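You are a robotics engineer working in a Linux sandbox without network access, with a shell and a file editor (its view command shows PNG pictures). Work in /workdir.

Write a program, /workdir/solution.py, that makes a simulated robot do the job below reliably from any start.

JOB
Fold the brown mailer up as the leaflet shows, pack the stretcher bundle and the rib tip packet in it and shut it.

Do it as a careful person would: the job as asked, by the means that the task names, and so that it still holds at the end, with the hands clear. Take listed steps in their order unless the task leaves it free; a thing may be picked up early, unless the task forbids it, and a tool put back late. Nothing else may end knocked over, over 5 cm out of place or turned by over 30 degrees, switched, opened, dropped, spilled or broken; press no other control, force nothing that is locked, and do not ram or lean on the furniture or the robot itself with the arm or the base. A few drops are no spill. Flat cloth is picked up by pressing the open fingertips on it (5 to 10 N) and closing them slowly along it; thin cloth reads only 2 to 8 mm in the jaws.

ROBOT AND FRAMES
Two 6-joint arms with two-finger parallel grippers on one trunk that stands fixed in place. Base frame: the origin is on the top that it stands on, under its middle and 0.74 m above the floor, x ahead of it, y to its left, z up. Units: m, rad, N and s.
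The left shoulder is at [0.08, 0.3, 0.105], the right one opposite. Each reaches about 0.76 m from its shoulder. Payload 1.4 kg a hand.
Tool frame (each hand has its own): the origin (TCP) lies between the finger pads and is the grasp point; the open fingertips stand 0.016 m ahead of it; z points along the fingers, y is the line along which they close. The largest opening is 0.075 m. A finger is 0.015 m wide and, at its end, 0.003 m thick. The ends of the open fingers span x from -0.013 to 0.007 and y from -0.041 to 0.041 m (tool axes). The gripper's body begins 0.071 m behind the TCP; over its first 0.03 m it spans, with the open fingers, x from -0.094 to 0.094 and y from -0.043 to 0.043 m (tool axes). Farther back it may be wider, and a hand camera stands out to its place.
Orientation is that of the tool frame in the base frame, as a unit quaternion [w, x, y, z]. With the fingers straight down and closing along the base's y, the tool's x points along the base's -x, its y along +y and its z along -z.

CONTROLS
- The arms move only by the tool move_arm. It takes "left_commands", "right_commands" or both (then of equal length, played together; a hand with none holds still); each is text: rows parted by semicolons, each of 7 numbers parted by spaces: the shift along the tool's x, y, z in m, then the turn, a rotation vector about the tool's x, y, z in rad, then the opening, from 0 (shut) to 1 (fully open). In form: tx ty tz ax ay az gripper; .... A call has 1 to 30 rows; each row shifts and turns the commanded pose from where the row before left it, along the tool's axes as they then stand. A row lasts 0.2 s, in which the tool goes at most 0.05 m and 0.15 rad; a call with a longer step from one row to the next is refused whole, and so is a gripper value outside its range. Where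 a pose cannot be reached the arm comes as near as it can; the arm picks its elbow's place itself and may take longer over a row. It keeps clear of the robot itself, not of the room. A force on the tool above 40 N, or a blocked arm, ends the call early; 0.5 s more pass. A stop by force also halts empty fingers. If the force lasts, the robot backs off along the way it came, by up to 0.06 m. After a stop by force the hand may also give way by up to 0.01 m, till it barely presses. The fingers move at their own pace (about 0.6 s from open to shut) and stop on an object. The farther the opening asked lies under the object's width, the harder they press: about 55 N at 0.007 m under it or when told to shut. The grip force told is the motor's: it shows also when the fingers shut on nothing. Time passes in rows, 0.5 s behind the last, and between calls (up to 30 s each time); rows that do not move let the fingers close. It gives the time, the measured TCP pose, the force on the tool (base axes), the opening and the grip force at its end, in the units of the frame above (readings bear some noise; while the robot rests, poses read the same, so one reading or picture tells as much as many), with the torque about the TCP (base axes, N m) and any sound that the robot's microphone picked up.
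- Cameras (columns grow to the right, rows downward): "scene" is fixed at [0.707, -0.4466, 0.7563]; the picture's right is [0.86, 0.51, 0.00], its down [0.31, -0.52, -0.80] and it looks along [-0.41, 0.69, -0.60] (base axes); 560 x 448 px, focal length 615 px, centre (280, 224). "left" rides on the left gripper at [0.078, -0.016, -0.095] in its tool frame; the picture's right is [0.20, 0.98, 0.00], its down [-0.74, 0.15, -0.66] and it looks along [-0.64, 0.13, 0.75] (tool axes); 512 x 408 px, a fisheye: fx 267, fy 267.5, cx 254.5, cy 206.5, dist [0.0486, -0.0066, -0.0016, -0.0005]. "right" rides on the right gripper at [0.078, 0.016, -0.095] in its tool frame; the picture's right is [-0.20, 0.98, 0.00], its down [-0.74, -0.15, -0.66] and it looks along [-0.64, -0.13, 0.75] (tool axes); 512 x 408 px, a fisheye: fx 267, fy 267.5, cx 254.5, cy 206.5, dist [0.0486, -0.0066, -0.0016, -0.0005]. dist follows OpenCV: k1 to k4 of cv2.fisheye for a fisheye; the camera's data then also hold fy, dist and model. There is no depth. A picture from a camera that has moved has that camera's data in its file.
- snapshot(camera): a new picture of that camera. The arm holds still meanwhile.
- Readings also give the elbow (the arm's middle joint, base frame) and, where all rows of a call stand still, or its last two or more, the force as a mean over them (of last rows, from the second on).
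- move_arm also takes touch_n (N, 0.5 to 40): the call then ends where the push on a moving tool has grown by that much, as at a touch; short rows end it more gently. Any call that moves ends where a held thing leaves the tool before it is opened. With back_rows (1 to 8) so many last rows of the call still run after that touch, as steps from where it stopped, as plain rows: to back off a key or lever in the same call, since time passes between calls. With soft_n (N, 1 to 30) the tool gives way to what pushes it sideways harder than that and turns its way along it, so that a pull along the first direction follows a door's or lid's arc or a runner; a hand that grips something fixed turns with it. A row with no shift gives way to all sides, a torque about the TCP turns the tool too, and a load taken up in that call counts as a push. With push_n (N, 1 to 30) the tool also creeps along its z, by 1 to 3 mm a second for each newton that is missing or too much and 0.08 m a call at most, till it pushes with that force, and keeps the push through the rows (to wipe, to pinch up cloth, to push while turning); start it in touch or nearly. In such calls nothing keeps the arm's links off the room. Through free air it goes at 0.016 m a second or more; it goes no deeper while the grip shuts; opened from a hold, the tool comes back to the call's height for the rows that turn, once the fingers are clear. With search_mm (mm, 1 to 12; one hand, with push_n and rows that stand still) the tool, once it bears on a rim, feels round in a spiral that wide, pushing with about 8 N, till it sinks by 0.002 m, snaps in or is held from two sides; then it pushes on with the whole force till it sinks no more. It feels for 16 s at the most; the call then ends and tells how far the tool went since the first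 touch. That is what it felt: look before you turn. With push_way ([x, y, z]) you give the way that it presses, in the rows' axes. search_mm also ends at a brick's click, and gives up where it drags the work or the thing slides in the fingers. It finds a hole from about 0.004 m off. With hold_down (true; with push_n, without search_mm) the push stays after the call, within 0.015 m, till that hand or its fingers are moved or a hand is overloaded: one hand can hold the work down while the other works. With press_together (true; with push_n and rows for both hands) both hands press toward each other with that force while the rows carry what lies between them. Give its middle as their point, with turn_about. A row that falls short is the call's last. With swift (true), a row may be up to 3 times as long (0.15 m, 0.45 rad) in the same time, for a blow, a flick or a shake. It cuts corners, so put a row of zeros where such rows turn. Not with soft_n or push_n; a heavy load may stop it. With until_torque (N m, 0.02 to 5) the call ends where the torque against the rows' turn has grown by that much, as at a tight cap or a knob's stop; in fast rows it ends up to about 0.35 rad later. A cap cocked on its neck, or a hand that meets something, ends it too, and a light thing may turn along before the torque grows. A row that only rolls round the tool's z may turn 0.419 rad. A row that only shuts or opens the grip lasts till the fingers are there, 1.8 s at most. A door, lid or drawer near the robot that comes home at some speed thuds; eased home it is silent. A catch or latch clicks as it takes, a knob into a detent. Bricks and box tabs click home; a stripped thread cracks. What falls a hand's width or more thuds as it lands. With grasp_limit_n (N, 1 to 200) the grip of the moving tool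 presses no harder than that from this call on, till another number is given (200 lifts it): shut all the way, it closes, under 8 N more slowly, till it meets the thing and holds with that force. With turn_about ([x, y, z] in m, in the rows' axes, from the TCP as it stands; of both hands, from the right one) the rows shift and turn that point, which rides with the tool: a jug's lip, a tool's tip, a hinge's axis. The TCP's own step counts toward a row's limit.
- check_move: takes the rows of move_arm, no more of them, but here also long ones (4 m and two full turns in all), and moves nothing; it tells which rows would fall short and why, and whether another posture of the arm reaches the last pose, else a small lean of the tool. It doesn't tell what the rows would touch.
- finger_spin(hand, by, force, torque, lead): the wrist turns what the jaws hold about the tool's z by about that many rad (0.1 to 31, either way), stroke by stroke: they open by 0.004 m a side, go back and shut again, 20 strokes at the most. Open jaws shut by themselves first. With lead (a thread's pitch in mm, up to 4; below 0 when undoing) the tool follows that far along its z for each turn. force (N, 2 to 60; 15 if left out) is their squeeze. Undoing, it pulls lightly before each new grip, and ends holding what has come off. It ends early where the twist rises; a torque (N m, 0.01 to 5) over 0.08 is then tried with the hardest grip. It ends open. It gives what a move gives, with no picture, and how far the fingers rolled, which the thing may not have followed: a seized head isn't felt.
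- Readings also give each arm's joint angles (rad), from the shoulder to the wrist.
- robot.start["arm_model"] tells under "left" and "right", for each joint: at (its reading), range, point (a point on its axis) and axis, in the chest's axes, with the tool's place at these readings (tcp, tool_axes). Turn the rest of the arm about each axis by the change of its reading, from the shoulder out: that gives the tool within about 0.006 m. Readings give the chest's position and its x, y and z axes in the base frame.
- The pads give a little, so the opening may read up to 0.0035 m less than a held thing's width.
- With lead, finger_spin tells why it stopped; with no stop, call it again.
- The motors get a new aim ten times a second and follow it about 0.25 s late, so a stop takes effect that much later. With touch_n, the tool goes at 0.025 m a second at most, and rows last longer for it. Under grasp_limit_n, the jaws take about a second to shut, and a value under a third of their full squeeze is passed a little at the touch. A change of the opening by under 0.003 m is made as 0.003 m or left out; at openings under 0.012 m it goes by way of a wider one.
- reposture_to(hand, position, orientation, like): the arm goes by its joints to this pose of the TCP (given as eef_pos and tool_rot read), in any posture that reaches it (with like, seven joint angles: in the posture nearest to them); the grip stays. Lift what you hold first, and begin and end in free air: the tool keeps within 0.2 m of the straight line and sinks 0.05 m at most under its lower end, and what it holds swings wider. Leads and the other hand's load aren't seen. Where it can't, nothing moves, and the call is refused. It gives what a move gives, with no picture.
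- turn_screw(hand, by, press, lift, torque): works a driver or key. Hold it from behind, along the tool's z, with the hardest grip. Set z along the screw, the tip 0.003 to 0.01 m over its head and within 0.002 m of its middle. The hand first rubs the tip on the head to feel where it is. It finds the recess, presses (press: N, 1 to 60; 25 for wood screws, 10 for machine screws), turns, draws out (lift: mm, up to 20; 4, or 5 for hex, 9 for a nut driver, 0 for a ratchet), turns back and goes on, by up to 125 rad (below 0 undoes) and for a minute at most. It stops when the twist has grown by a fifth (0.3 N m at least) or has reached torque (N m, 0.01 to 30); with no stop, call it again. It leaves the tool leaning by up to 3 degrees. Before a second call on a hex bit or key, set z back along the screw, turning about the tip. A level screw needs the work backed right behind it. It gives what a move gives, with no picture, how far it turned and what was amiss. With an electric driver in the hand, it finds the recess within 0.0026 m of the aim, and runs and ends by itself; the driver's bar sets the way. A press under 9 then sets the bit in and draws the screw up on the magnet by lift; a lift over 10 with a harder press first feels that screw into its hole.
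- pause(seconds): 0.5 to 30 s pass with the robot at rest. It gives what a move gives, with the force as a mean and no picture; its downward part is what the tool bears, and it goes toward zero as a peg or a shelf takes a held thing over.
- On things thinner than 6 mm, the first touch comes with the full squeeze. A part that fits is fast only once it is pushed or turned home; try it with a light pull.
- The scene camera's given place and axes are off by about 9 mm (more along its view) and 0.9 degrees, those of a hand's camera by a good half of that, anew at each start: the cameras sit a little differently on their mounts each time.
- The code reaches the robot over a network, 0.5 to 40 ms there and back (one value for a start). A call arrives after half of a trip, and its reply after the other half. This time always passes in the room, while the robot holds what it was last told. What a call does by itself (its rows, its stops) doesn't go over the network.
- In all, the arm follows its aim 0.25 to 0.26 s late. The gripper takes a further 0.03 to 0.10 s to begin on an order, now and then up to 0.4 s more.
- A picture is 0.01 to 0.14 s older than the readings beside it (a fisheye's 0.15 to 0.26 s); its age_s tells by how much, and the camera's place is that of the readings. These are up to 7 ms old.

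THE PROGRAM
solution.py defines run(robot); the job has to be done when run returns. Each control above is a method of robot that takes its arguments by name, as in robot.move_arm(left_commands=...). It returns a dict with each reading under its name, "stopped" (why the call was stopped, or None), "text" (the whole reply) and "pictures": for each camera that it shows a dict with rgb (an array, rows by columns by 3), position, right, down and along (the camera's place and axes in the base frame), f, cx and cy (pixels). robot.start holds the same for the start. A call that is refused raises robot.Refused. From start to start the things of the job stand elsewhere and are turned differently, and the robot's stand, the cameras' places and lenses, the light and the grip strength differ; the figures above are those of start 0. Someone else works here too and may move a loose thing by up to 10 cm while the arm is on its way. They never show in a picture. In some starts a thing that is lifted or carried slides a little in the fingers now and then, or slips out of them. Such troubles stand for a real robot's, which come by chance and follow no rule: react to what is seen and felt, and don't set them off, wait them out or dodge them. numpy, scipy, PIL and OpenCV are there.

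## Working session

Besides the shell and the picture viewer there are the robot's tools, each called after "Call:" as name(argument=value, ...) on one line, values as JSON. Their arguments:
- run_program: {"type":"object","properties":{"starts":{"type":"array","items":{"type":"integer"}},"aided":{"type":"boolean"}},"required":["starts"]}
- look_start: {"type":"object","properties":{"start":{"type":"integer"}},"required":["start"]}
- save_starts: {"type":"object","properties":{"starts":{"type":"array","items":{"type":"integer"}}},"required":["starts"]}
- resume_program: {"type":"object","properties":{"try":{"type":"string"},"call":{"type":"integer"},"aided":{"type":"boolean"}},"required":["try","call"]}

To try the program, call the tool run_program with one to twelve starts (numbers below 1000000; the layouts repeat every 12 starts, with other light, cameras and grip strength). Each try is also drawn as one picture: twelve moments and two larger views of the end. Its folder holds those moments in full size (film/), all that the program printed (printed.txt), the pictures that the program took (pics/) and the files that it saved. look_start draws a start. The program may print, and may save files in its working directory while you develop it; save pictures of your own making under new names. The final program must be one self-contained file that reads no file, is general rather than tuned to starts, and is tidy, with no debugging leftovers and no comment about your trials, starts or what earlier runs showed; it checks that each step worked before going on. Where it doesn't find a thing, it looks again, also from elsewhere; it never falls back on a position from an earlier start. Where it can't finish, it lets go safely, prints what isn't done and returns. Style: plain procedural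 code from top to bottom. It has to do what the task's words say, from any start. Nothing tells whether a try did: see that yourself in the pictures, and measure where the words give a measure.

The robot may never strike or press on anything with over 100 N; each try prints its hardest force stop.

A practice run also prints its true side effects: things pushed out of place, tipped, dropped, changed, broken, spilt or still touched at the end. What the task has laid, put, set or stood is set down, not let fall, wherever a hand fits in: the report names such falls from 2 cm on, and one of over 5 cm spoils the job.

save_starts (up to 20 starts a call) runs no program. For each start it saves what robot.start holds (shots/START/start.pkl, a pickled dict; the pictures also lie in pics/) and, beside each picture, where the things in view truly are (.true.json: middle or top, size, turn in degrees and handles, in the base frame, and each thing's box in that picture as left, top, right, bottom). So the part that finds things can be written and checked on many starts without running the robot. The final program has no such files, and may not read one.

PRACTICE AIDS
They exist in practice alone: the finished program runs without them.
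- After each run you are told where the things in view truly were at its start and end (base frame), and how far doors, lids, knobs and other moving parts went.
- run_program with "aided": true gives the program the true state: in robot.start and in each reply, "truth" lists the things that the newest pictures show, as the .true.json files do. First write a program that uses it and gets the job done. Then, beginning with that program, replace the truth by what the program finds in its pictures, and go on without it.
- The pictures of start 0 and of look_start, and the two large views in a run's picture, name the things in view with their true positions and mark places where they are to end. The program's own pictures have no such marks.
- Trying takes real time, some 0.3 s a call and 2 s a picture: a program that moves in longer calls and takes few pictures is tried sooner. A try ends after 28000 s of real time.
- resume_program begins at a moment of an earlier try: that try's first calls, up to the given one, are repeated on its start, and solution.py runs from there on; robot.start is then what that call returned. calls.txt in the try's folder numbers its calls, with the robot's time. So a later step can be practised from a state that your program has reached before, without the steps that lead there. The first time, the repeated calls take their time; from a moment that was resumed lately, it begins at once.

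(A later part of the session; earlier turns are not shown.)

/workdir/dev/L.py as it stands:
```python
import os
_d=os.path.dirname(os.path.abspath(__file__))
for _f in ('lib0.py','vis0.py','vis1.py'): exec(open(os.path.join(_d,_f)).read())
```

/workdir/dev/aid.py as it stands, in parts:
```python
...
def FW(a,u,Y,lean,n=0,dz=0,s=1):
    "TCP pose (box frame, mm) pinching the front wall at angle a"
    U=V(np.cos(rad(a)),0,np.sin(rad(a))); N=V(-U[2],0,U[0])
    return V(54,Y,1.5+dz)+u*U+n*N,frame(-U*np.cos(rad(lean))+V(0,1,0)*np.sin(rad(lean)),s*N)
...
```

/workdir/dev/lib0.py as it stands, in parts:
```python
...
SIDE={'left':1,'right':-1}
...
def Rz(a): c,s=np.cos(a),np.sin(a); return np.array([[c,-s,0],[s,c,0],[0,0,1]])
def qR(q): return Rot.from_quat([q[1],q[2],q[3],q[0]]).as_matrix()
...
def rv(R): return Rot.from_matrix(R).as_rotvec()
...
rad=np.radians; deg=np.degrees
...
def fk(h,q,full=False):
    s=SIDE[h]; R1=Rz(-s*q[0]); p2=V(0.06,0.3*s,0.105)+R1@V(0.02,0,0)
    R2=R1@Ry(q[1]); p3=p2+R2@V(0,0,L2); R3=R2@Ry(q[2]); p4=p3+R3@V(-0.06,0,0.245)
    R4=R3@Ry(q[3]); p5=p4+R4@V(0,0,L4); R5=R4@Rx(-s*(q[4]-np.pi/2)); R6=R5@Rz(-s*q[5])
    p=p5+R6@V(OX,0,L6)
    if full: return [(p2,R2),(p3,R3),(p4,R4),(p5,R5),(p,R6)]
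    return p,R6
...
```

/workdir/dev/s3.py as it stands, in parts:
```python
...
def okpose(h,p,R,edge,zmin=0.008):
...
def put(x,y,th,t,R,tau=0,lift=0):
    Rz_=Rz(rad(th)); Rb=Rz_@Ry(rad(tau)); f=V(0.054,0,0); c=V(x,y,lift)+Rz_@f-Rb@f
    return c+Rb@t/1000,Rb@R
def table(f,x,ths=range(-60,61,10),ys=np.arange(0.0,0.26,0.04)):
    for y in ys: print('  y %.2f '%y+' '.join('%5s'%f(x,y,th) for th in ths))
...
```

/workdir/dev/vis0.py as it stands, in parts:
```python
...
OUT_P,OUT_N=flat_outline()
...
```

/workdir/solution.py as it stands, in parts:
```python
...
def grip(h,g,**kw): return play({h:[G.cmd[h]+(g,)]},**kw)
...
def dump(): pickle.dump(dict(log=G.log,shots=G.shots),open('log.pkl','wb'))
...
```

```bash
cd /workdir/dev && cat t2.py | head -40; python3 - <<'EOF'
from L import *
for s in (0,1,5,8,10):
    st=pickle.load(open('../shots/%d/start.pkl'%s,'rb'))
    for h in SIDE:
        q=st[h+'_joint angles']; p,R=fk(h,np.array(q[:2]+q[3:])); print(s,h,((p-st[h+'_eef_pos'])*1000).round(1),deg(rv(R@qR(st[h+'_tool_rot']).T)).round(2),st['chest position'],st[h+'_eef_pos'])
EOF
cat > s4.py <<'EOF'
from s3 import *
def flat_ok(x,y,th):
    P_=OUT_P@Rz(rad(th))[:2,:2].T+[x,y]
    return P_[:,1].max()<0.41 and P_[P_[:,0]<0.32,1].min()>-0.08
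for edge in (0.295,0.36,0.425):
  for lean,Y,inset in ((35,60,0.03),(35,60,0.06),(40,60,0.03),(40,60,0.06)):
    print('edge',edge,'lean',lean,'Y',Y,'inset',inset,' th -65..-25')
    def f(x,y,th):
        m=9
        for a,back in ((0,0.05),(0,0),(20,0),(40,0),(60,0)):
            p,R=put(x,y,th,*FW(a,44,Y,lean)); m=min(m,okpose('right',p-back*R[:,2],R,edge,0.004))
        return ('%.2f'%m if m>0 else '%d'%m)+('' if flat_ok(x,y,th) else 'x')
    table(f,edge-inset,range(-65,-24,5),(0.06,0.1,0.14,0.18))
EOF
python3 s4.py
```

```text
from L import *
ims=[]
for s in range(12):
    st=pickle.load(open('../shots/%d/start.pkl'%s,'rb')); cam=st['pictures']['scene']; p,R=cam_pose(cam)
    xs=np.arange(-0.2,0.55,0.0025); ys=np.arange(-0.55,0.85,0.0025)
    X,Y=np.meshgrid(xs,ys,indexing='ij'); P=np.stack([X,Y,0*X],-1)
    im=sample(cam['rgb'],lens(cam,(P-p)@R)).copy(); f=im.astype(float)
    gr=((f[...,0]-f[...,1])/(f.sum(-1)+30)<-0.04)&(f[...,1]>f[...,2])
    cnt=gr.sum(1); edge=xs[np.nonzero(cnt>15)[0].max()]
    T={}
    for c in ('scene','left','right'):
        t=json.load(open('../shots/%d/pics/000_%s.true.json'%(s,c))); t=t if isinstance(t,list) else t['things']
        for x in t: T[x['name']]=x
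    g=lambda n:(T[n]['centre'][:2],T[n]['yaw']) if n in T else None
    print(s,'edge %.3f'%edge,g('brown mailer'),'board',g('goods board'),'bundle',g('stretcher bundle'),'pk',g('rib tip packet'))
    for x,y in ((0,0),(0.06,0.3),(0.06,-0.3)): cv2.circle(im,(int((y+0.55)/0.0025),int((x+0.2)/0.0025)),15,(255,0,0),1)
    cv2.putText(im,str(s),(5,20),0,0.7,(255,255,0),2); ims.append(im)
cv2.imwrite('../pics/m.png',np.vstack([np.hstack(ims[i:i+3]) for i in range(0,12,3)])[...,::-1])
0 left [ 0.5  0.1 -0.3] [-0.04  0.03 -0.05] [0.0, 0.0001, 0.1049] [0.3975, 0.295, 0.114]
0 right [ 0.3 -0.2 -0. ] [-0.09  0.03 -0.06] [0.0, 0.0001, 0.1049] [0.3951, -0.2949, 0.1208]
1 left [-0.1 -0.3 -0.3] [-0.04  0.14 -0.17] [0.0001, 0.0001, 0.1051] [0.3972, 0.2954, 0.113]
1 right [-0.2  0.   0.1] [ 0.03 -0.03  0.05] [0.0001, 0.0001, 0.1051] [0.3973, -0.2956, 0.1194]
5 left [ 0.  -0.1 -0.6] [-0.04  0.03 -0.05] [-0.0001, -0.0, 0.1051] [0.3975, 0.2952, 0.1139]
5 right [0.4 0.1 0.1] [ 0.03 -0.03  0.11] [-0.0001, -0.0, 0.1051] [0.3967, -0.2947, 0.1195]
8 left [-0.3 -0.2 -0.2] [-0.01 -0.03  0.05] [0.0001, -0.0001, 0.1052] [0.0679, 0.6622, 0.0971]
8 right [ 0.1  0.  -0.3] [0.14 0.03 0.05] [0.0001, -0.0001, 0.1052] [0.3949, -0.2957, 0.1229]
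10 left [0.3 0.  0.4] [ 0.08 -0.09 -0.05] [0.0, 0.0, 0.1049] [0.3963, 0.2953, 0.1173]
10 right [-0.2  0.1 -0.1] [0.02 0.03 0.05] [0.0, 0.0, 0.1049] [0.3937, -0.2957, 0.1243]
edge 0.295 lean 35 Y 60 inset 0.03  th -65..-25
  y 0.06   -1x   -1x   -1x   -1x 0.10x   -1x   -1x   -1x   -1x
  y 0.10    -1    -1    -1   -1x 0.16x 0.12x   -1x   -1x   -1x
  y 0.14   -1x   -1x   -1x  0.13  0.22  0.20  0.13   -1x   -1x
  y 0.18   -1x   -1x 0.10x 0.19x 0.29x 0.27x 0.20x  0.12    -1
edge 0.295 lean 35 Y 60 inset 0.06  th -65..-25
  y 0.06   -1x   -1x   -1x   -1x   -1x   -1x   -1x   -1x   -1x
  y 0.10    -1    -1    -1   -1x   -1x 0.15x 0.08x   -1x   -1x
  y 0.14   -1x   -1x   -1x    -1  0.12  0.21  0.16 0.09x   -1x
  y 0.18   -1x   -1x   -1x 0.11x 0.20x 0.29x 0.23x  0.16  0.09
edge 0.295 lean 40 Y 60 inset 0.03  th -65..-25
  y 0.06   -1x   -1x   -1x   -1x   -1x 0.12x   -1x   -1x   -1x
  y 0.10    -1    -1    -1   -1x 0.09x 0.18x 0.14x   -1x   -1x
  y 0.14   -1x   -1x   -1x    -1  0.15  0.24  0.22 0.15x   -1x
  y 0.18   -1x   -1x   -1x 0.13x 0.22x 0.31x 0.29x  0.21  0.14
edge 0.295 lean 40 Y 60 inset 0.06  th -65..-25
  y 0.06   -2x   -1x   -1x   -1x   -1x   -1x 0.08x   -1x   -1x
  y 0.10    -2    -1    -1   -1x   -1x 0.08x 0.17x 0.10x   -1x
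  y 0.14   -2x   -1x   -1x    -1    -1  0.15  0.24 0.18x 0.11x
  y 0.18   -2x   -1x   -1x   -1x 0.13x 0.22x 0.31x  0.24  0.17
edge 0.36 lean 35 Y 60 inset 0.03  th -65..-25
  y 0.06   -1x   -1x 0.15x 0.13x   -1x   -1x   -1x   -1x   -1x
  y 0.10    -1  0.10  0.19 0.21x 0.14x   -1x   -1x   -1x   -1x
  y 0.14   -1x 0.15x 0.24x  0.29  0.21  0.14    -1   -1x   -1x
  y 0.18 0.12x 0.21x 0.30x 0.36x 0.28x 0.21x   -1x    -1    -1
edge 0.36 lean 35 Y 60 inset 0.06  th -65..-25
  y 0.06   -1x   -1x   -1x 0.14x   -1x   -1x   -1x   -1x   -1x
  y 0.10    -1    -1  0.09 0.18x 0.16x 0.09x   -1x   -1x   -1x
  y 0.14   -1x   -1x 0.14x  0.24  0.24  0.17  0.10   -1x   -1x
  y 0.18   -2x 0.12x 0.21x 0.30x 0.31x 0.23x 0.16x    -1    -1
edge 0.36 lean 40 Y 60 inset 0.03  th -65..-25
  y 0.06   -1x   -1x 0.09x 0.17x 0.14x   -1x   -1x   -1x   -1x
  y 0.10    -1    -1  0.12 0.21x 0.23x 0.16x 0.09x   -1x   -1x
  y 0.14   -1x 0.08x 0.17x  0.27  0.30  0.23  0.16 0.09x   -1x
  y 0.18   -1x 0.15x 0.24x 0.33x 0.38x 0.30x 0.22x    -1    -1
edge 0.36 lean 40 Y 60 inset 0.06  th -65..-25
  y 0.06   -2x   -1x   -1x   -1x 0.16x 0.10x   -1x   -1x   -1x
  y 0.10    -2    -1    -1 0.11x 0.20x 0.18x 0.11x   -1x   -1x
  y 0.14   -2x   -1x   -1x  0.17  0.26  0.25  0.18 0.11x   -1x
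  y 0.18   -2x   -1x 0.14x 0.23x 0.33x 0.33x 0.25x  0.18    -1
edge 0.425 lean 35 Y 60 inset 0.03  th -65..-25
  y 0.06 0.20x 0.24x 0.16x 0.10x   -1x   -1x   -1x   -1x   -1x
  y 0.10  0.23  0.32  0.24 0.17x 0.10x   -1x   -1x   -1x   -1x
  y 0.14 0.27x 0.37x 0.32x  0.24    -1    -1    -1   -1x    -1
  y 0.18 0.32x 0.38x 0.17x   -1x   -1x   -1x   -1x    -1    -1
edge 0.425 lean 35 Y 60 inset 0.06  th -65..-25
  y 0.06   -2x 0.18x 0.18x 0.11x   -1x   -1x   -1x   -1x   -1x
  y 0.10    -2  0.22  0.26 0.19x 0.12x   -1x   -1x   -1x   -1x
  y 0.14   -2x 0.26x 0.34x  0.26  0.19  0.11    -1   -1x   -1x
  y 0.18   -2x 0.32x 0.41x 0.28x   -1x   -1x   -1x    -1    -1
edge 0.425 lean 40 Y 60 inset 0.03  th -65..-25
  y 0.06 0.13x 0.22x 0.25x 0.18x 0.11x   -1x   -1x   -1x   -1x
  y 0.10  0.16  0.25  0.33 0.26x 0.18x 0.11x   -1x   -1x   -1x
  y 0.14 0.21x 0.30x 0.39x  0.33  0.25  0.08    -1   -1x    -1
  y 0.18 0.26x 0.35x 0.46x 0.25x   -1x   -1x   -1x    -1    -1
edge 0.425 lean 40 Y 60 inset 0.06  th -65..-25
  y 0.06   -2x   -2x 0.21x 0.19x 0.13x   -1x   -1x   -1x   -1x
  y 0.10    -2    -2  0.24 0.28x 0.20x 0.13x   -1x   -1x   -1x
  y 0.14   -2x   -2x 0.29x  0.35  0.28  0.20  0.13   -1x   -1x
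  y 0.18   -2x   -2x 0.35x 0.43x 0.34x 0.14x   -1x    -1    -1
```

```bash
mkdir -p /workdir/src && cd /workdir/src && cat > 10_arm.py <<'EOF'
"""Fold the mailer, pack the two goods in it and shut it."""
from collections import namedtuple
from types import SimpleNamespace

import cv2
import numpy as np
from scipy.optimize import least_squares
from scipy.spatial.transform import Rotation

rad, deg = np.radians, np.degrees
SIDE = {'left': 1, 'right': -1}
OTHER = {'left': 'right', 'right': 'left'}
X, Y, Z = np.eye(3)
ZERO = np.zeros(3)
G = SimpleNamespace()       # what the program knows about the robot and the room


class Failed(Exception):
    """A step did not work."""


# ---------------------------------------------------------------- geometry

def V(*values):
    return np.array(values, float)


def unit(v):
    return v / (np.linalg.norm(v, axis=-1, keepdims=True) + 1e-12)


def sind(a):
    return np.sin(rad(a))


def cosd(a):
    return np.cos(rad(a))


def Rx(a):
    c, s = np.cos(a), np.sin(a)
    return np.array([[1, 0, 0], [0, c, -s], [0, s, c]])


def Ry(a):
    c, s = np.cos(a), np.sin(a)
    return np.array([[c, 0, s], [0, 1, 0], [-s, 0, c]])


def Rz(a):
    c, s = np.cos(a), np.sin(a)
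    return np.array([[c, -s, 0], [s, c, 0], [0, 0, 1]])


def turn_of(R):
    return Rotation.from_matrix(R).as_rotvec()


def turned(v):
    return Rotation.from_rotvec(v).as_matrix()


def frame(z, y):
    """Tool axes with the fingers along z, closing as nearly along y as they can."""
    z = unit(z)
    y = unit(y - z * (y @ z))
    return np.column_stack([np.cross(y, z), y, z])


def downward(heading, lean=0, toward=None):
    """Fingers down, the camera's side facing away from `heading`; the tips lean `toward` a heading (degrees)."""
    toward = heading if toward is None else toward
    return turned(rad(lean) * V(sind(toward), -cosd(toward), 0)) @ Rz(rad(heading)) @ Ry(np.pi)


# ---------------------------------------------------------------- the arms

JOINT_LOW = V(-2.583, -1.536, 0.035, -1.536, 0.035, -2.059)
JOINT_HIGH = V(3.019, 2.059, 3.054, 1.536, 3.107, 2.059)
STIFFNESS = V(80, 80, 80, 10, 11, 10)       # N m / rad
UPPER_ARM, FOREARM, WRIST, HAND = 0.264, V(-0.06, 0, 0.245), 0.074, V(0.044, 0, 0.1663)
TIP = V(0.002, 0, 0.015)                    # the shut fingers' end, in the tool frame


def foot(h):
    return V(0.06, 0.3 * SIDE[h], 0.105)


def links(h, q):
    """Each joint's point and axis, and the tool's pose."""
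    s = SIDE[h]
    R1 = Rz(-s * q[0])
    R2 = R1 @ Ry(q[1])
    R3 = R2 @ Ry(q[2])
    R4 = R3 @ Ry(q[3])
    R5 = R4 @ Rx(-s * (q[4] - np.pi / 2))
    R6 = R5 @ Rz(-s * q[5])
    p2 = foot(h) + 0.02 * R1[:, 0]
    p3 = p2 + UPPER_ARM * R2[:, 2]
    p4 = p3 + R3 @ FOREARM
    p5 = p4 + WRIST * R4[:, 2]
    axes = [-s * Z, R2[:, 1], R2[:, 1], R2[:, 1], -s * R4[:, 0], -s * R6[:, 2]]
    return np.array([foot(h), p2, p3, p4, p5, p5]), np.array(axes), p5 + R6 @ HAND, R6


def fk(h, q):
    return links(h, q)[2:]


def ik(h, p, R):
    """The joint angles for a tool pose, and how far they are from their limits."""
    s = SIDE[h]
    d = p - R @ HAND - foot(h)
    yaw = np.arctan2(d[1], d[0])
    M = Rz(-yaw) @ R
    pitch = np.arctan2(M[0, 2], M[2, 2]) % (2 * np.pi)
    M = Ry(-pitch) @ M
    side = np.arctan2(-M[1, 2], M[2, 2])
    M = Rx(-side) @ M
    r, z = np.hypot(d[0], d[1]) - 0.02 - WRIST * np.sin(pitch), d[2] - WRIST * np.cos(pitch)
    fore = np.linalg.norm(FOREARM)
    stretch = (r * r + z * z - UPPER_ARM ** 2 - fore ** 2) / (2 * UPPER_ARM * fore)
    bend = np.arccos(np.clip(stretch, -1, 1))
    q2 = np.arctan2(r, z) - np.arctan2(fore * np.sin(bend), UPPER_ARM + fore * np.cos(bend))
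    q3 = bend + np.arctan2(-FOREARM[0], FOREARM[2])
    q = V(-s * yaw, q2, q3, pitch - q2 - q3, np.pi / 2 - s * side, -s * np.arctan2(M[1, 0], M[0, 0]))
    return q, min((q - JOINT_LOW).min(), (JOINT_HIGH - q).min(), 2 * (0.97 - stretch))


def read_pose(h):
    w, x, y, z = G.reply[h + '_tool_rot']
    return np.array(G.reply[h + '_eef_pos']), Rotation.from_quat([x, y, z, w]).as_matrix()


def read_joints(h):
    return ik(h, *read_pose(h))[0]


def tool(h):
    """Where the tool truly is: the joints' readings are off by G.offset."""
    return fk(h, read_joints(h) + G.offset[h])


def width(h):
    return G.reply[h + '_width']


# A true tool pose, the opening (None: as it is), and the force and torque that the tool is to exert there.
Aim = namedtuple('Aim', 'p R grip force torque', defaults=(None, ZERO, ZERO))


def orders(h, aim):
    """The joint readings to ask for, such that the soft arm stands at the aim under its load."""
    q = ik(h, aim.p, aim.R)[0]
    points, axes, _, _ = links(h, q)
    load = (axes * (np.cross(aim.p - points, aim.force) + aim.torque)).sum(1)
    return q + load / STIFFNESS - G.offset[h]


def between(a, b, t):
    def mix(u, v):
        return u + (v - u) * t
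    return Aim(mix(a.p, b.p), a.R @ turned(t * turn_of(a.R.T @ b.R)), b.grip,
               mix(a.force, b.force), mix(a.torque, b.torque))


def rows_needed(a, b, step):
    """How many rows take pose a to pose b, at `step` m or 3 * `step` rad a row."""
    far = max(np.linalg.norm(b[0] - a[0]), np.linalg.norm(turn_of(a[1].T @ b[1])) / 3)
    return max(1, int(np.ceil(far / step)))


def play(tracks, **options):
    """Send each hand's list of aims as rows. Returns False where a touch ended them early."""
    plan = []
    now = dict(G.command)
    for aims in zip(*tracks.values()):
        poses = {h: fk(h, orders(h, aim)) for h, aim in zip(tracks, aims)}
        n = max(rows_needed(now[h], poses[h], 0.047) for h in tracks)
        for i in range(1, n + 1):
            plan.append({h: between(Aim(*now[h]), Aim(*poses[h], aim.grip), i / n) for h, aim in zip(tracks, aims)})
        now.update(poses)
    for first in range(0, len(plan), 30):
        rows = {h: [] for h in tracks}
        for row in plan[first:first + 30]:
            for h, aim in row.items():
                p, R = G.command[h]
                G.command[h] = aim.p, aim.R
                G.grip[h] = G.grip[h] if aim.grip is None else aim.grip
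                values = [*R.T @ (aim.p - p), *turn_of(R.T @ aim.R), G.grip[h]]
                rows[h].append(' '.join('%.6f' % v for v in values))
        G.reply = G.robot.move_arm(**{h + '_commands': ';'.join(rows[h]) for h in rows}, **options)
        trouble = G.reply['stopped'] or next((v for k, v in G.reply.items() if 'reach' in k), None)
        if trouble:
            for h in tracks:
                G.command[h], G.aim[h] = read_pose(h), Aim(*tool(h))
            if 'touch_n' in options and G.reply['stopped']:
                return False
            raise Failed('a move ended early: %s' % trouble)
    for h in tracks:
        G.aim[h] = tracks[h][-1]._replace(grip=None)
    return True


def move(step=0.04, options={}, **ways):
    """Take one hand or both along straight lines through their aims (equally many for both)."""
    tracks = {h: [] for h in ways}
    last = dict(G.aim)
    for aims in zip(*ways.values()):
        n = max(rows_needed(last[h], aim, step) for h, aim in zip(ways, aims))
        for h, aim in zip(ways, aims):
            tracks[h] += [between(last[h], aim, (i + 1) / n) for i in range(n)]
            last[h] = aim
    return play(tracks, **options)


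def go(h, *aims, step=0.04, **options):
    return move(step, options, **{h: aims})


def swing(h, *aims):
    """Go through free air by the joints, which avoids their limits on the way."""
    track, last = [], G.aim[h]
    for aim in aims:
        a, b = ik(h, last.p, last.R)[0], ik(h, aim.p, aim.R)[0]
        n = max(1, int(np.ceil(np.abs(b - a).max() / 0.1)))
        track += [Aim(*fk(h, a + (b - a) * (i + 1) / n), aim.grip) for i in range(n)]
        last = aim
    play({h: track})


def set_grip(h, opening, **options):
    play({h: [G.aim[h]._replace(grip=opening)]}, **options)


def shifted(aim, by):
    return aim._replace(p=aim.p + by)


def backed(aim, distance):
    """The aim drawn back along its fingers."""
    return shifted(aim, -distance * aim.R[:, 2])


def anchor(h, aim):
    """Go to an aim in free air in a way that also tells exactly what the arm's command is."""
    p, R = fk(h, orders(h, aim))
    x, y, z, w = Rotation.from_matrix(R).as_quat().tolist()
    G.reply = G.robot.reposture_to(hand=h, position=p.tolist(), orientation=[w, x, y, z])
    G.command[h], G.aim[h] = (p, R), aim._replace(grip=None)


def for_hand(h, p, R):
    """Poses are written for the right hand; the left one takes their mirror image."""
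    M = np.diag([1.0, -SIDE[h], 1.0])
    return M @ p, M @ R @ M


def parked(h):
    return Aim(*for_hand(h, V(0.24, -0.52, 0.13), downward(-45)))


EOF
cat > 20_box.py <<'EOF'
# ---------------------------------------------------------------- the mailer's shape
# Its frame: the origin under the middle of the bottom, x toward the front wall, z up. Sizes in mm.

CARD = 0.003
Panel = namedtuple('Panel', 'parent point axis outline')


def cut_panels():
    ear = [(55.5, 97.3), (114, 97.3), (114, 100), (111.5, 126), (96, 145.3), (59, 145.3), (55.5, 141)]
    notch = [(116.5 - 11 * cosd(a), 11 * sind(a)) for a in range(-90, 91, 30)]
    tuck = [(-222, 86.5), (-262, 86.5), (-271, 84), (-277.5, 77.5), (-280, 68.5)]
    wing = [(-218, 89.4), (-120, 89.4), (-123, 108), (-132, 125), (-146, 138), (-164, 145), (-198, 145)]

    def oblong(x0, x1, y0, y1):
        return [(x0, y0), (x1, y0), (x1, y1), (x0, y1)]

    def mirrored(outline, x, y):
        return [(x * a, y * b) for a, b in outline[::x * y]]

    cuts = {'bottom': (None, (0, 0), Z, oblong(-54, 54, -100.7, 100.7)),
            'front': ('bottom', (54, 0), -Y, [(54, 97.3), (54, -97.3), (116.5, -97.3)] + notch + [(116.5, 97.3)]),
            'back': ('bottom', (-54, 0), Y, oblong(-117, -54, -97.3, 97.3)),
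            'lid': ('back', (-117, 0), Y, oblong(-222, -117, -89.4, 89.4)),
            'tuck': ('lid', (-222, 0), Y, tuck + mirrored(tuck, 1, -1))}
    for h, s in SIDE.items():
        for name, parent, y, outline in (('front ear', 'front', 97.3, ear),
                                         ('back ear', 'back', 97.3, mirrored(ear, -1, 1)),
                                         ('outer', 'bottom', 100.7, oblong(-54, 54, 100.7, 163.7)),
                                         ('top', h + ' outer', 163.7, oblong(-54, 54, 163.7, 170.7)),
                                         ('inner', h + ' top', 170.7, oblong(-50, 50, 170.7, 231)),
                                         ('wing', 'lid', 89.4, wing)):
            cuts[h + ' ' + name] = (parent, (0, s * y), s * X, mirrored(outline, 1, s))
    return {name: Panel(parent, V(*point, 500 * CARD) / 1000, axis, np.array(outline) / 1000)
            for name, (parent, point, axis, outline) in cuts.items()}


PANELS = cut_panels()


def panel_poses(box, folds):
    """Each panel's turn and shift out of the flat blank's frame, for a box pose and fold angles in degrees."""
    poses = {}
    for name, panel in PANELS.items():
        p, R = poses.get(panel.parent, box)
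        fold = turned(panel.axis * rad(folds.get(name, 0)))
        poses[name] = p + R @ (panel.point - fold @ panel.point), R @ fold
    return poses


def inside(outline, points):
    a, b = outline[:, None], np.roll(outline, -1, 0)[:, None]
    x, y = points[:, 0], points[:, 1]
    cross = a[..., 0] + (y - a[..., 1]) * (b[..., 0] - a[..., 0]) / (b[..., 1] - a[..., 1] + 1e-12)
    return (((a[..., 1] > y) != (b[..., 1] > y)) & (x < cross)).sum(0) % 2 == 1


def rim_points(step=0.004):
    """Points along every panel's rim: the panel's number, the place and the way outward."""
    found = []
    for k, panel in enumerate(PANELS.values()):
        for a, b in zip(panel.outline, np.roll(panel.outline, -1, 0)):
            n, (u, v) = max(1, int(np.linalg.norm(b - a) / step)), unit(b - a)
            found += [(k, [*(a + (b - a) * (i + 0.5) / n), CARD / 2], [v, -u, 0]) for i in range(n)]
    return [np.array(column) for column in zip(*found)]


RIM_PANEL, RIM_POINT, RIM_OUT = rim_points()


def first_hit(poses, eye, rays):
    """The number of the panel that each ray meets first (-1: none), and how far away."""
    nearest, which = np.full(len(rays), 9.0), np.full(len(rays), -1)
    for k, (name, (p, R)) in enumerate(poses.items()):
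        o, d = (eye - p) @ R, rays @ R
        s = (CARD / 2 - o[2]) / np.where(np.abs(d[:, 2]) < 1e-9, 1e-9, d[:, 2])
        hit = (s > 0) & (s < nearest) & inside(PANELS[name].outline, o[:2] + s[:, None] * d[:, :2])
        nearest[hit], which[hit] = s[hit], k
    return which, nearest


def placed(h, x, y, heading):
    """A pose of the mailer on the table, written for work with the right hand."""
    return for_hand(h, V(x, y, 0), Rz(rad(heading)))


def on_box(h, point, R, grip=None, force=ZERO, torque=ZERO, tip=ZERO, box=None):
    """The aim that puts the tool's point `tip` at a point (mm) of the mailer's frame, written for the right hand."""
    p, B = G.box if box is None else box
    M = np.diag([1.0, -SIDE[h], 1.0])
    point, R = for_hand(h, np.asarray(point, float) / 1000 - R @ tip, R)
    return Aim(p + B @ point, B @ R, grip, B @ M @ force, -SIDE[h] * B @ M @ torque)


EOF
cat > 30_see.py <<'EOF'
# ---------------------------------------------------------------- seeing

def project(view, points):
    """Pixel places of points in the base frame."""
    cam = view.camera
    x, y, z = np.moveaxis((points - view.p) @ view.R, -1, 0)
    if 'dist' not in cam:
        z = np.maximum(z, 1e-3)
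        return np.stack([cam['cx'] + cam['f'] * x / z, cam['cy'] + cam['f'] * y / z], -1)
    r = np.hypot(x, y) + 1e-12
    angle = np.arctan2(r, z)
    bent = angle * np.polyval([*cam['dist'][::-1], 1], np.minimum(angle, 1.45) ** 2) + 10 * (angle > 1.45)
    return np.stack([cam['cx'] + cam['f'] * bent * x / r, cam['cy'] + cam['fy'] * bent * y / r], -1)


def sample(image, pixels):
    pixels = pixels.astype(np.float32)
    return cv2.remap(image, pixels[..., 0], pixels[..., 1], cv2.INTER_LINEAR, borderValue=0)


def view_of(camera, pose=None):
    """A picture with its camera's place; without a pose, the one that the robot tells."""
    p, R = pose or (np.array(camera['position']), np.column_stack([camera['right'], camera['down'], camera['along']]))
    return SimpleNamespace(camera=camera, p=p, R=R, rgb=cv2.GaussianBlur(camera['rgb'].astype(np.float32), (0, 0), 0.7))


def look(name):
    camera = G.robot.snapshot(camera=name)['pictures'][name]
    if name == 'scene':
        return view_of(camera, G.scene)
    (p, R), (shift, turn) = tool(name), G.mount[name]
    return view_of(camera, (p + R @ shift, R @ turn))


def redness(rgb):
    """Above zero for card, below for the green table."""
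    return (rgb[..., 0] - rgb[..., 1]) / (rgb.sum(-1) + 30)


def from_above(view, height=0.0, cell=0.0025):
    """The picture redrawn as a map of a level plane, and each of its cells' places."""
    x, y = np.meshgrid(np.arange(-0.2, 0.65, cell), np.arange(-0.8, 0.85, cell), indexing='ij')
    points = np.stack([x, y, np.full_like(x, height)], -1)
    return sample(view.rgb, project(view, points)), points


FINGER_RIM = np.array([(7, 15, -33), (7, 6.6, -14), (7, 3.7, 1), (7, 2.4, 9), (6, 1.9, 14.5), (5, 1.2, 15.9),
                       (4, 0.3, 15.6), (-4, 0, 15.3), (-9.5, 0, 11), (-13, 0, 6.8), (-21, 0, -3), (-30, 0, -15.5)]) / 1000


def find_mount(h, camera):
    """Where a hand's camera sits in its tool frame, from the outline of the open fingers."""
    view = view_of(camera)
    p, R = read_pose(h)
    p0, R0 = view.p, view.R = R.T @ (view.p - p), R.T @ view.R
    light = view.rgb.max(2) + 15
    points, ahead, sides = [], [], []
    for s in (-1, 1):
        rim = FINGER_RIM * [1, s, 1] + [0, s * width(h) / 2, 0]
        for a, b in zip(rim[:-1], rim[1:]):
            n = int(np.clip(np.linalg.norm(b - a) / 0.003, 2, 5))
            points += [a + (b - a) * (i + 0.5) / n for i in range(n)]
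            ahead += [1e-4 * unit(b - a)] * n
            sides += [[s]] * n
    points = np.array(points)
    out = unit(project(view, points + ahead) - project(view, points))[:, ::-1] * [-1, 1] * sides
    grid = np.arange(-0.012, 0.0121, 0.001)
    shifts = np.stack(np.meshgrid(grid, grid, 1.5 * grid[::3]), -1).reshape(-1, 3) @ R0.T
    pixels = project(view, points - shifts[:, None])
    contrast = np.log((sample(light, pixels + 2 * out) + 1) / (sample(light, pixels - 2 * out) + 1))
    change = np.r_[shifts[np.clip(contrast, -0.1, 0.35).mean(1).argmax()], ZERO]

    def seen(change):
        view.p, view.R = p0 + change[:3], turned(change[3:]) @ R0
        return project(view, points)

    for span in (4, 3, 2, 2):
        pixels, steps = seen(change), np.arange(-span - 1, span + 1.01, 0.25)
        profile = sample(light, pixels[:, None] + steps[:, None] * out[:, None])
        rise = profile[:, 8:] - profile[:, :-8]
        edge, clear = pixels + steps[4:-4][rise.argmax(1), None] * out, rise.max(1) > 8
        change = least_squares(lambda c: np.r_[softened(((seen(c) - edge) * out).sum(1)[clear], 0.7),
                                               c[:3] / 0.005, c[3:] / 0.003], change, x_scale=0.001).x
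    seen(change)
    return view.p, view.R


def softened(errors, scale):
    """Errors whose squares grow only slowly beyond `scale`."""
    return np.sign(errors) * scale * np.sqrt(np.log1p((errors / scale) ** 2))


def find_table_edge(view):
    rgb, points = from_above(view)
    green = (redness(rgb) < -0.04) & (rgb[..., 1] > rgb[..., 2])
    rows = np.nonzero(green.sum(1) > 15)[0]
    if not len(rows):
        raise Failed('the table is not in view')
    return points[rows.max(), 0, 0]


def search_blank(view):
    """The flat blank's pose, to a few mm, and how well it fits (1 at best)."""
    cell = 0.005
    rgb, points = from_above(view, cell=cell)
    red = redness(rgb)
    score = cv2.copyMakeBorder((red > 0.03).astype(np.float32) - (red < -0.03), 64, 64, 64, 64, cv2.BORDER_CONSTANT)
    best = (-1, None)
    for heading in range(0, 360, 3):
        shape = np.zeros((129, 129), np.uint8)
        for panel in PANELS.values():
            corners = (panel.outline @ Rz(rad(heading))[:2, :2].T / cell + 64)[:, ::-1]
            cv2.fillPoly(shape, [np.round(corners * 16).astype(np.int32)], 1, shift=4)
        pattern = 2.0 * shape - cv2.dilate(shape, np.ones((11, 11), np.uint8))
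        fits = cv2.matchTemplate(score, pattern.astype(np.float32), cv2.TM_CCORR) / np.abs(pattern).sum()
        if fits.max() > best[0]:
            best = fits.max(), (points[np.unravel_index(fits.argmax(), fits.shape)], Rz(rad(heading)))
    return best[1], best[0]


def rim_in_room(poses, index):
    p, R = (np.array(column)[RIM_PANEL[index]] for column in zip(*poses.values()))
    return np.einsum('nij,nj->ni', R, RIM_POINT[index]) + p, np.einsum('nij,nj->ni', R, RIM_OUT[index]), R[:, :, 2]


def trace_outline(view, poses, span):
    """Where the mailer's outline against the table shows, within `span` pixels of where it is expected.

    Gives the rim points' numbers, their steps to the card's corner, the pixels found and the ways outward."""
    points, out, normal = rim_in_room(poses, slice(None))
    away = unit(np.cross(np.cross(normal, out), points - view.p))
    away *= np.sign((away * out).sum(1))[:, None]
    corner = np.sign((away * normal).sum(1))[:, None] * normal * CARD / 2
    points = points + corner
    free = np.ones(len(points), bool)
    for gap in (0.001, 0.005):
        free &= first_hit(poses, view.p, unit(points + gap * away - view.p))[0] < 0
    index = np.nonzero(free)[0]
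    points, away = points[index], away[index]
    pixels = project(view, points)
    along = unit(project(view, points + 0.001 * np.cross(away, unit(points - view.p))) - pixels)
    across = along[:, ::-1] * [-1, 1]
    across *= np.sign(((project(view, points + 0.001 * away) - pixels) * across).sum(1))[:, None]
    steps = np.arange(-span - 3, span + 3.01, 0.5)
    profile = sample(view.rgb, pixels[:, None] + steps[:, None] * across[:, None])
    red, light = redness(profile), np.log(profile[..., 0] + 10)
    drop = (light[:, 4:-8] - light[:, 8:-4]) * ((red[:, :-12] > 0.03) & (red[:, 12:] < -0.03))
    peak = drop.argmax(1)
    good = (drop.max(1) > 0.15) & (peak > 0) & (peak < drop.shape[1] - 1)
    a, b, c = (drop[good, peak[good] + k] for k in (-1, 0, 1))
    offset = steps[6:-6][peak[good]] + 0.5 * np.clip(0.5 * (a - c) / (a - 2 * b + c - 1e-9), -0.5, 0.5)
    return index[good], corner[index[good]], pixels[good] + offset[:, None] * across[good], across[good]


def hangs_on(name, hinge):
    return name is not None and (name == hinge or hangs_on(PANELS[name].parent, hinge))


ON_TABLE = V(0.03, 0.03, 0.001, 0.004, 0.004, 0.2)      # how far a pose may be off: m and rad
ANYWHERE = V(0.02, 0.02, 0.02, 0.08, 0.08, 0.08)


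def fit_mailer(views, box, folds, doubt=ON_TABLE, loose={}, spans=(16, 10, 6, 4, 3)):
    """Refine the mailer's pose, and the folds named in `loose` (with their doubt in degrees), on its outline."""
    prior = np.diag(9 / np.r_[doubt, rad(list(loose.values()))] ** 2)
    swings = np.array([[hangs_on(name, hinge) for hinge in loose] for name in PANELS], float)
    change = np.zeros(len(prior))

    def state():
        return ((box[0] + change[:3], turned(change[3:6]) @ box[1]),
                {**folds, **{name: folds.get(name, 0) + deg(a) for name, a in zip(loose, change[6:])}})

    for span in spans:
        traces = [trace_outline(view, panel_poses(*state()), span) for view in views]
        for _ in range(3):
            poses, slopes, errors = panel_poses(*state()), [], []
            for view, (index, corner, edge, across) in zip(views, traces):
                points = rim_in_room(poses, index)[0] + corner
                pixels = project(view, points)
                slope = np.column_stack([((project(view, points + 1e-5 * e) - pixels) * across).sum(1) / 1e-5
                                         for e in np.eye(3)])
                columns = [slope, np.cross(points - poses['bottom'][0], slope)]
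                for k, name in enumerate(loose):
                    p, R = poses[name]
                    motion = np.cross(R @ PANELS[name].axis, points - p - R @ PANELS[name].point)
                    columns.append(((slope * motion).sum(1) * swings[RIM_PANEL[index], k])[:, None])
                slopes.append(np.hstack(columns))
                errors.append(((pixels - edge) * across).sum(1))
            slopes, errors = np.vstack(slopes), np.concatenate(errors)
            weighed = slopes.T / (1 + (errors / max(0.7, span / 4)) ** 2)
            change -= np.linalg.solve(weighed @ slopes + prior, weighed @ errors + prior @ change)
    box, folds = state()
    return SimpleNamespace(box=box, folds=folds, support=int((np.abs(errors) < 1.2).sum()), traced=len(errors),
                           doubt=np.sqrt(np.diag(np.linalg.inv(weighed @ slopes + prior))))


def find_blank(view, doubt=ON_TABLE):
    box, quality = search_blank(view)
    found = fit_mailer([view], box, {}, doubt, spans=(8, 6, 4, 3, 2))
    if quality < 0.35 or found.support < 60:
        raise Failed('the flat mailer is not in view')
    return found.box


EOF
cat > 40_start.py <<'EOF'
# ---------------------------------------------------------------- getting ready

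def heading_of(R):
    return deg(np.arctan2(R[1, 0], R[0, 0]))


def gap_between(a, b):
    """How far apart two poses of the mailer are: m and degrees."""
    return np.linalg.norm(a[0] - b[0]), deg(np.linalg.norm(turn_of(a[1].T @ b[1])))


def wake(robot):
    G.robot, G.reply, G.scene, G.folds = robot, robot.start, None, {}
    G.offset = {h: np.zeros(6) for h in SIDE}
    G.grip = {h: 1.0 for h in SIDE}
    G.command = {h: read_pose(h) for h in SIDE}
    G.aim = {h: Aim(*read_pose(h)) for h in SIDE}
    G.mount = {h: find_mount(h, robot.start['pictures'][h]) for h in SIDE}
    for h in SIDE:
        anchor(h, parked(h))


def survey_aims(h, centre):
    """Poses of quite different postures from which a hand's camera sees the blank."""
    middle = for_hand(h, centre, np.eye(3))[0]
    out = deg(np.arctan2(middle[1] + 0.3, middle[0] - 0.06))
    reach = max(0.3, np.hypot(middle[1] + 0.3, middle[0] - 0.06))
    aims = []
    for farther, aside, height, heading, lean, toward in ((0.0, -12, 0.10, 70, 15, 0), (-0.03, -3, 0.12, 0, 5, 0),
                                                          (0.04, -10, 0.07, 30, 35, 70), (0.0, 5, 0.08, -60, 30, -50),
                                                          (0.06, -18, 0.10, 95, 25, 40)):
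        a = min(out + aside, 62)
        p = V(0.06, -0.3, height) + min(reach + farther, 0.48) * V(cosd(a), sind(a), 0)
        aim = Aim(*for_hand(h, p, downward(a + heading, lean, a + toward)))
        if ik(h, aim.p, aim.R)[1] > 0.08:
            aims.append(aim)
    return aims


def survey(box):
    """Look at the blank with both hands; each sighting is the joints' readings and the tool's pose in its frame."""
    sightings = []
    for h in SIDE:
        for aim in survey_aims(h, box[0]):
            swing(h, aim)
            G.reply = G.robot.pause(seconds=0.5)
            found = fit_mailer([look(h)], box, {}, ANYWHERE, spans=(40, 30, 24, 16, 10, 6, 4, 3, 3))
            if found.support > max(60, 0.7 * found.traced):
                (p, R), (c, B) = tool(h), found.box
                sightings.append((h, read_joints(h), B.T @ (p - c), B.T @ R))
        swing(h, parked(h))
    return sightings


def calibrate():
    """Find the joints' offsets, the blank's pose and the scene camera's, such that all sightings agree."""
    for _ in range(4):
        G.scene = None
        before = find_blank(look('scene'), ANYWHERE)
        level = before[0] * [1, 1, 0], Rz(rad(heading_of(before[1])))
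        sightings = survey(level)
        view = look('scene')
        after = find_blank(view, ANYWHERE)
        shift, turn = gap_between(before, after)
        if shift < 0.004 and turn < 1 and all(sum(s[0] == h for s in sightings) >= 3 for h in SIDE):
            break
    else:
        raise Failed('the hands could not see the blank lying still')

    def unpacked(x):
        return (level[0] + V(x[0], x[1], 0), Rz(x[2]) @ level[1]), {'left': x[3:9], 'right': x[9:15]}

    def errors(x):
        (c, B), offset = unpacked(x)
        found = [x[:3] / 0.02, x[3:] / 0.035]
        for h, q, point, axes in sightings:
            p, R = fk(h, q + offset[h])
            found += [softened((c + B @ point - p) / 0.0015, 3), softened(turn_of(B @ axes @ R.T) / 0.007, 3)]
        return np.concatenate(found)

    G.box, G.offset = unpacked(least_squares(errors, np.zeros(15), x_scale=0.01).x)
    G.aim = {h: Aim(*fk(h, ik(h, *G.command[h])[0] + G.offset[h])) for h in SIDE}
    turn = G.box[1] @ after[1].T
    G.scene = view.p, view.R = G.box[0] + turn @ (view.p - after[0]), turn @ view.R
    G.edge = find_table_edge(view)
    G.first = 'right' if G.box[0][1] > 0 else 'left'


EOF
cd ../dev && cat > dbg.py <<'EOF'
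# ---- practice wrapper (never in the final program)
import pickle, traceback
D=SimpleNamespace(n=0,truth={},log=[],shots=[])
SHORT={'front':'fw','back':'bw','lid':'l','tuck':'lt','front ear':'fe','back ear':'be','outer':'ow','top':'wt','inner':'iw','wing':'lw'}
LONG={'front':'front wall','back':'back wall','lid':'lid','tuck':'lid tuck','front ear':'front ear','back ear':'back ear','outer':'outer wall','top':'wall top','inner':'inner wall','wing':'lid wing'}
def tname(k):
    s,_,r=k.partition(' ')
    return 'brown mailer '+(OTHER[s]+' '+LONG[r] if s in SIDE else LONG.get(k,''))
def sname(k):
    s,_,r=k.partition(' '); return s[0].upper()+SHORT[r] if s in SIDE else SHORT[k]
def note(r):
    for t in r.get('truth') or []: D.truth[t['name']]=t
def strip(r): return {k:v for k,v in r.items() if k not in('pictures',)}
class Spy:
    def __init__(s,r): s.r=r; s.start=r.start; s.Refused=r.Refused; note(r.start)
    def __getattr__(s,name):
        def f(**k):
            D.n+=1; r=getattr(s.r,name)(**k); note(r)
            if name=='snapshot':
                c=k['camera']; D.shots.append(dict(n=D.n,name=c,camera=r['pictures'][c],truth=dict(D.truth),state=state(),tag=getattr(D,'tag','')))
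            else:
                D.log.append(dict(n=D.n,name=name,r=strip(r),command=dict(getattr(G,'command',{})),truth=dict(D.truth)))
                for kk,v in r.items():
                    if v and ('reach' in kk or kk=='stopped' or 'sound' in kk or 'heard' in kk): print('  !',D.n,kk,str(v)[:160])
            return r
        return f
def state(): return pickle.loads(pickle.dumps({k:(strip(v) if k=='reply' else {h:tuple(a) for h,a in v.items()} if k=='aim' else v) for k,v in G.__dict__.items() if k!='robot'}))
def true_box():
    m=D.truth['brown mailer']; return V(*m['centre'][:2],0),Rz(rad(m['yaw']-90))
def true_folds(): return {k:D.truth[tname(k)]['now'] for k in PANELS if k!='bottom' and tname(k) in D.truth}
def use_truth(): G.box=true_box(); G.folds=true_folds()
def st(tag='',*hands):
    s='%d %s'%(D.n,tag)
    if D.truth:
        m=D.truth['brown mailer']; s+=' box %d,%d,%d th %.0f tilt %.0f |'%(*(1000*np.array(m['centre'])),m['yaw']-90,m['tilt'])
        s+=' '.join('%s=%.0f'%(sname(k),a) for k,a in true_folds().items() if abs(a)>1.5)
    for h in hands:
        p,R=tool(h); c,B=true_box() if D.truth else G.box; a=G.aim[h]
        s+=' | %s tip %s err %s %.0fdeg w%.1f'%(h[0],(B.T@(p+R@TIP-c)*1000).round().astype(int),(B.T@(p-a.p)*1000).round().astype(int),deg(np.linalg.norm(turn_of(R@a.R.T))),1000*width(h))
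    print(s)
def practice(robot,steps,resume=None):
    robot=Spy(robot)
    try:
        if resume:
            s=pickle.load(open('/workdir/runs/%s.pkl'%resume,'rb')); D.n=s.pop('n'); D.truth={**s.pop('truth'),**D.truth}; G.__dict__.update(s); G.robot=robot
            G.aim={h:Aim(*a) for h,a in G.aim.items()}
        else: wake(robot)
        for step in steps:
            D.tag=getattr(step,'__name__',''); step()
            pickle.dump(dict(state(),n=D.n,truth=D.truth),open('s%d.pkl'%D.n,'wb')); st('== '+D.tag+' done')
    except Exception: print(traceback.format_exc()[-700:]); st('FAILED','left','right')
    finally: pickle.dump(dict(log=D.log,shots=D.shots),open('log.pkl','wb'))
EOF
cat > mk <<'EOF'
#!/bin/bash
# practice build: src + dbg + experiment file
cd /workdir; cat src/[1-8]*.py dev/dbg.py "$@" > solution.py; python3 -m py_compile solution.py
EOF
chmod +x mk
cat > N.py <<'EOF'
import glob,json,pickle
for _f in sorted(glob.glob('/workdir/src/[1-8]*.py'))+['/workdir/dev/dbg.py']: exec(compile(open(_f).read(),_f,'exec'))
EOF
cat > u1.py <<'EOF'
from N import *
import time
for s in range(12):
    S=pickle.load(open('../shots/%d/start.pkl'%s,'rb')); G.reply=S
    t=json.load(open('../shots/%d/pics/000_scene.true.json'%s)); t=t if isinstance(t,list) else t['things']; D.truth={x['name']:x for x in t}
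    v=view_of(S['pictures']['scene']); t0=time.time(); b,q=search_blank(v); f=fit_mailer([v],b,{},ANYWHERE,spans=(8,6,4,3,2)); tb=true_box()
    m={h:find_mount(h,S['pictures'][h]) for h in SIDE}
    print(s,'q %.2f'%q,f.support,f.traced,((f.box[0]-tb[0])*1000).round(),deg(turn_of(f.box[1]@tb[1].T)).round(1),'%.1fs'%(time.time()-t0),[(m[h][0]*1000).round(1) for h in SIDE],[len(survey_aims(h,tb[0])) for h in SIDE])
print([n for n in D.truth if 'mailer' in n]); print([tname(k) in D.truth for k in PANELS])
print({n:D.truth[n]['centre'] for n in D.truth if 'inner' in n})
EOF
python3 u1.py
```

```text
0 q 0.81 270 286 [ -9. -18.  14.] [-0.2  0.2 -0.3] 0.6s [array([ 75.3, -13.8, -96. ]), array([ 73.1,  21.3, -90.6])] [5, 4]
1 q 0.53 151 152 [-7. -8.  7.] [-0.4  0.2  0.4] 0.6s [array([ 78.5, -13.6, -99.9]), array([ 85.5,  21.2, -96.3])] [4, 5]
2 q 0.80 282 294 [-15. -18.  10.] [-0.6 -0.2 -0.9] 0.5s [array([ 74.6, -13.3, -96. ]), array([ 81.2,  17.7, -98.2])] [5, 4]
3 q 0.82 323 356 [ -7.  -3. -14.] [-0.5 -0.3 -0.1] 0.6s [array([ 72.5, -13.9, -95.5]), array([ 80.4,  14.7, -94.7])] [5, 4]
4 q 0.83 292 308 [17. 11. -7.] [ 0.7 -1.1 -0.6] 0.6s [array([ 82.6, -19. , -96.3]), array([  78.3,    9.7, -102.6])] [5, 4]
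5 q 0.75 244 250 [14. -3. 17.] [-0.   0.4 -0.9] 0.6s [array([ 72.9, -19.8, -89.4]), array([ 79.1,  14.2, -91.4])] [5, 5]
6 q 0.82 304 310 [ -0.  -2. -12.] [-0.6 -1.3 -0.2] 0.6s [array([ 83.9, -16. , -93.4]), array([ 75.2,  17.7, -95.9])] [5, 4]
7 q 0.64 242 251 [  2.  -6. -20.] [ 0.4 -0.4  0.2] 0.6s [array([ 72.5, -13. , -90.2]), array([  84.1,   19.4, -104.3])] [5, 4]
8 q 0.81 299 312 [  8. -12. -15.] [-0.5 -1.3 -0.7] 0.6s [array([ 77.3, -16.4, -90.9]), array([ 71.3,   8.9, -94.9])] [5, 4]
9 q 0.83 308 329 [-22. -14. -16.] [-0.5 -0.8  1.1] 0.6s [array([ 80.5, -11.4, -98.4]), array([ 71.3,  24.2, -93.6])] [5, 4]
10 q 0.53 136 142 [ -9. -34.   4.] [-0.1  1.5 -0.3] 0.6s [array([ 74.5, -16.9, -88.5]), array([ 75.2,  21.2, -94.2])] [4, 5]
11 q 0.79 265 281 [-16.  38.  -1.] [ 0.9 -0.4 -0.4] 0.6s [array([ 80.3, -13.6, -91.9]), array([ 85.4,  10.5, -96. ])] [5, 4]
['brown mailer', 'brown mailer inside', 'brown mailer right lid wing', 'brown mailer right inner wall', 'brown mailer right back ear', 'brown mailer left inner wall', 'brown mailer right wall top']
[False, False, False, False, False, False, True, False, True, True, True, False, False, False, False, True, False]
{'brown mailer right inner wall': [0.285, 0.391, 0.002], 'brown mailer left inner wall': [0.199, -0.003, 0.002]}
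```

```bash
cd /workdir/src && python3 - <<'EOF'
import re
s=open('30_see.py').read()
s=s.replace('def search_blank(view):','def search_blank(view, headings=range(0, 360, 3)):').replace('for heading in range(0, 360, 3):','for heading in headings:')
open('30_see.py','w').write(s)
s=open('40_start.py').read()
s=s.replace("""            found = fit_mailer([look(h)], box, {}, ANYWHERE, spans=(40, 30, 24, 16, 10, 6, 4, 3, 3))
""","""            view = look(h)
            guess = search_blank(view, heading_of(box[1]) + np.arange(-9, 10, 3))[0]
            found = fit_mailer([view], guess, {}, ANYWHERE, spans=(30, 24, 16, 10, 6, 4, 3, 3))
""")
open('40_start.py','w').write(s)
EOF
cat > 50_walls.py <<'EOF'
# ---------------------------------------------------------------- the front and back walls

def spring(angle):
    """The moment (N m) that bends a long crease to this angle for the first time."""
    return 0.004 * angle + 0.04 * (angle > 0)


def resting(angle):
    """The angle that a crease springs back to."""
    return max(0.0, 0.6 * (angle - 8))


def blend(a, b, t):
    """A pose of the mailer on the way from one to another."""
    return between(Aim(*a), Aim(*b), float(np.clip(t, 0, 1)))[:2]


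def drag_aims(h, target):
    """Where to press the open fingers on the flat blank and where to take them, with the most room for the arm."""
    best = (0.05, None)
    for x in (-85, -40, 0):
        for y in (-50, 0, 50):
            for heading in range(0, 360, 20):
                aims = [on_box(h, (x, y, 3), downward(heading), tip=V(0, 0, 0.016), box=box) for box in (G.box, target)]
                room = min(min(ik(h, aim.p + up * Z, aim.R)[1] for up in (0, 0.06)) for aim in aims)
                wrists = [(aim.p - aim.R @ HAND)[:2] for aim in aims]
                room = min(room, *(4 * (np.linalg.norm(w - foot(h)[:2]) - 0.13) for w in wrists),
                           *(4 * (np.linalg.norm(w) - 0.11) for w in wrists),
                           *(10 * (G.edge - 0.04 - aim.p[0]) for aim in aims))
                if room > best[0]:
                    best = room, aims
    return best[1]


def drag_to_edge():
    """Slide the blank until a corner of its front wall stands out over the table's edge."""
    target = placed(G.first, G.edge - 0.04, 0.14, np.interp(G.edge, (0.3, 0.43), (-43, -52)))
    for attempt in range(5):
        shift, turn = gap_between(G.box, target)
        print('drag', round(shift, 3), round(turn, 1))
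        if shift < 0.012 and turn < 3.5:
            return
        h = next((h for h in (OTHER[G.first], G.first) if drag_aims(h, target)), None)
        if h is None:
            break
        start, end = (aim._replace(force=-10 * Z) for aim in drag_aims(h, target))
        swing(h, Aim(start.p + 0.06 * Z, start.R, 1.0))
        go(h, start, step=0.015)
        go(h, end, step=0.015)
        p, R = tool(h)
        go(h, end._replace(p=end.p + (end.p - p) * [1, 1, 0], R=Rz(turn_of(end.R @ R.T)[2]) @ end.R), step=0.01)
        st('dragged', h)
        go(h, Aim(*tool(h)), Aim(end.p + 0.06 * Z, end.R), step=0.02)
        swing(h, parked(h))
        G.box = find_blank(look('scene'))
    raise Failed('the blank could not be brought to the edge of the table')


def on_front(h, angle, y, lean, grip=None, depth=44, press=0.0, moment=0.0, box=None):
    """The aim that pinches the front wall, standing at `angle`, `depth` mm from its crease."""
    up, inward = V(cosd(angle), 0, sind(angle)), V(-sind(angle), 0, cosd(angle))
    R = frame(sind(lean) * Y - cosd(lean) * up, inward)
    torque = np.cross(-depth / 1000 * up, -press * Z) - moment * Y
    return on_box(h, V(54, y, 1.5) + depth * up, R, grip, -press * Z, torque, box=box)


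def fold_front():
    h = G.first
    pinch = on_front(h, 0, 60, 38, 0.45)
    pinch = pinch._replace(R=pinch.R @ Rz(rad(-4) * SIDE[h]))
    swing(h, shifted(backed(pinch, 0.05), 0.1 * Z))
    go(h, backed(pinch, 0.05), pinch, step=0.02)
    st('at edge', h)
    set_grip(h, 0)
    st('pinched', h)
    home = placed(h, min(0.28, G.edge - 0.04), 0.15, 0)
    for part in (range(5, 45, 5), range(45, 100, 5), range(100, 151, 5)):
        go(h, *(on_front(h, a, 60, 38, press=2 + spring(a) / 0.1, moment=spring(a), box=blend(G.box, home, (a - 40) / 70))
                for a in part), step=0.02)
        st('fold', h)
    G.box = home
    go(h, *(on_front(h, a, 60, 38, press=(a - 80) / 10, moment=(a - 85) / 100) for a in range(145, 84, -10)), step=0.02)
    set_grip(h, 0.4)
    go(h, backed(G.aim[h], 0.06))
    swing(h, parked(h))
    look('scene')


EOF
cd ../dev && python3 - <<'EOF'
s=open('dbg.py').read()
s=s.replace("def note(r):\n    for t in r.get('truth') or []: D.truth[t['name']]=t","def note(r):\n    for t in r.get('truth') or []: D.truth[t['name']]=dict(t,n=D.n)")
s=s.replace("' '.join('%s=%.0f'%(sname(k),a) for k,a in true_folds().items() if abs(a)>1.5)","' '.join('%s=%.0f%s'%(sname(k),a,'?'*(D.truth[tname(k)].get('n',0)<D.n)) for k,a in true_folds().items() if abs(a)>1.5)")
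s=s.replace("    print(s)\n","    print(s)\ndef chk():\n    c,B=true_box(); print('   est err mm',((G.box[0]-c)*1000).round(1),'deg',deg(turn_of(G.box[1]@B.T)).round(1))\n")
open('dbg.py','w').write(s)
EOF
cat > x1.py <<'EOF'
def info(): chk(); print('edge',round(G.edge,3),G.first,{h:deg(G.offset[h]).round(1) for h in SIDE})
def run(robot): practice(robot,[calibrate,info,drag_to_edge,chk,fold_front])
EOF
./mk dev/x1.py
```

```text
(no output)
```

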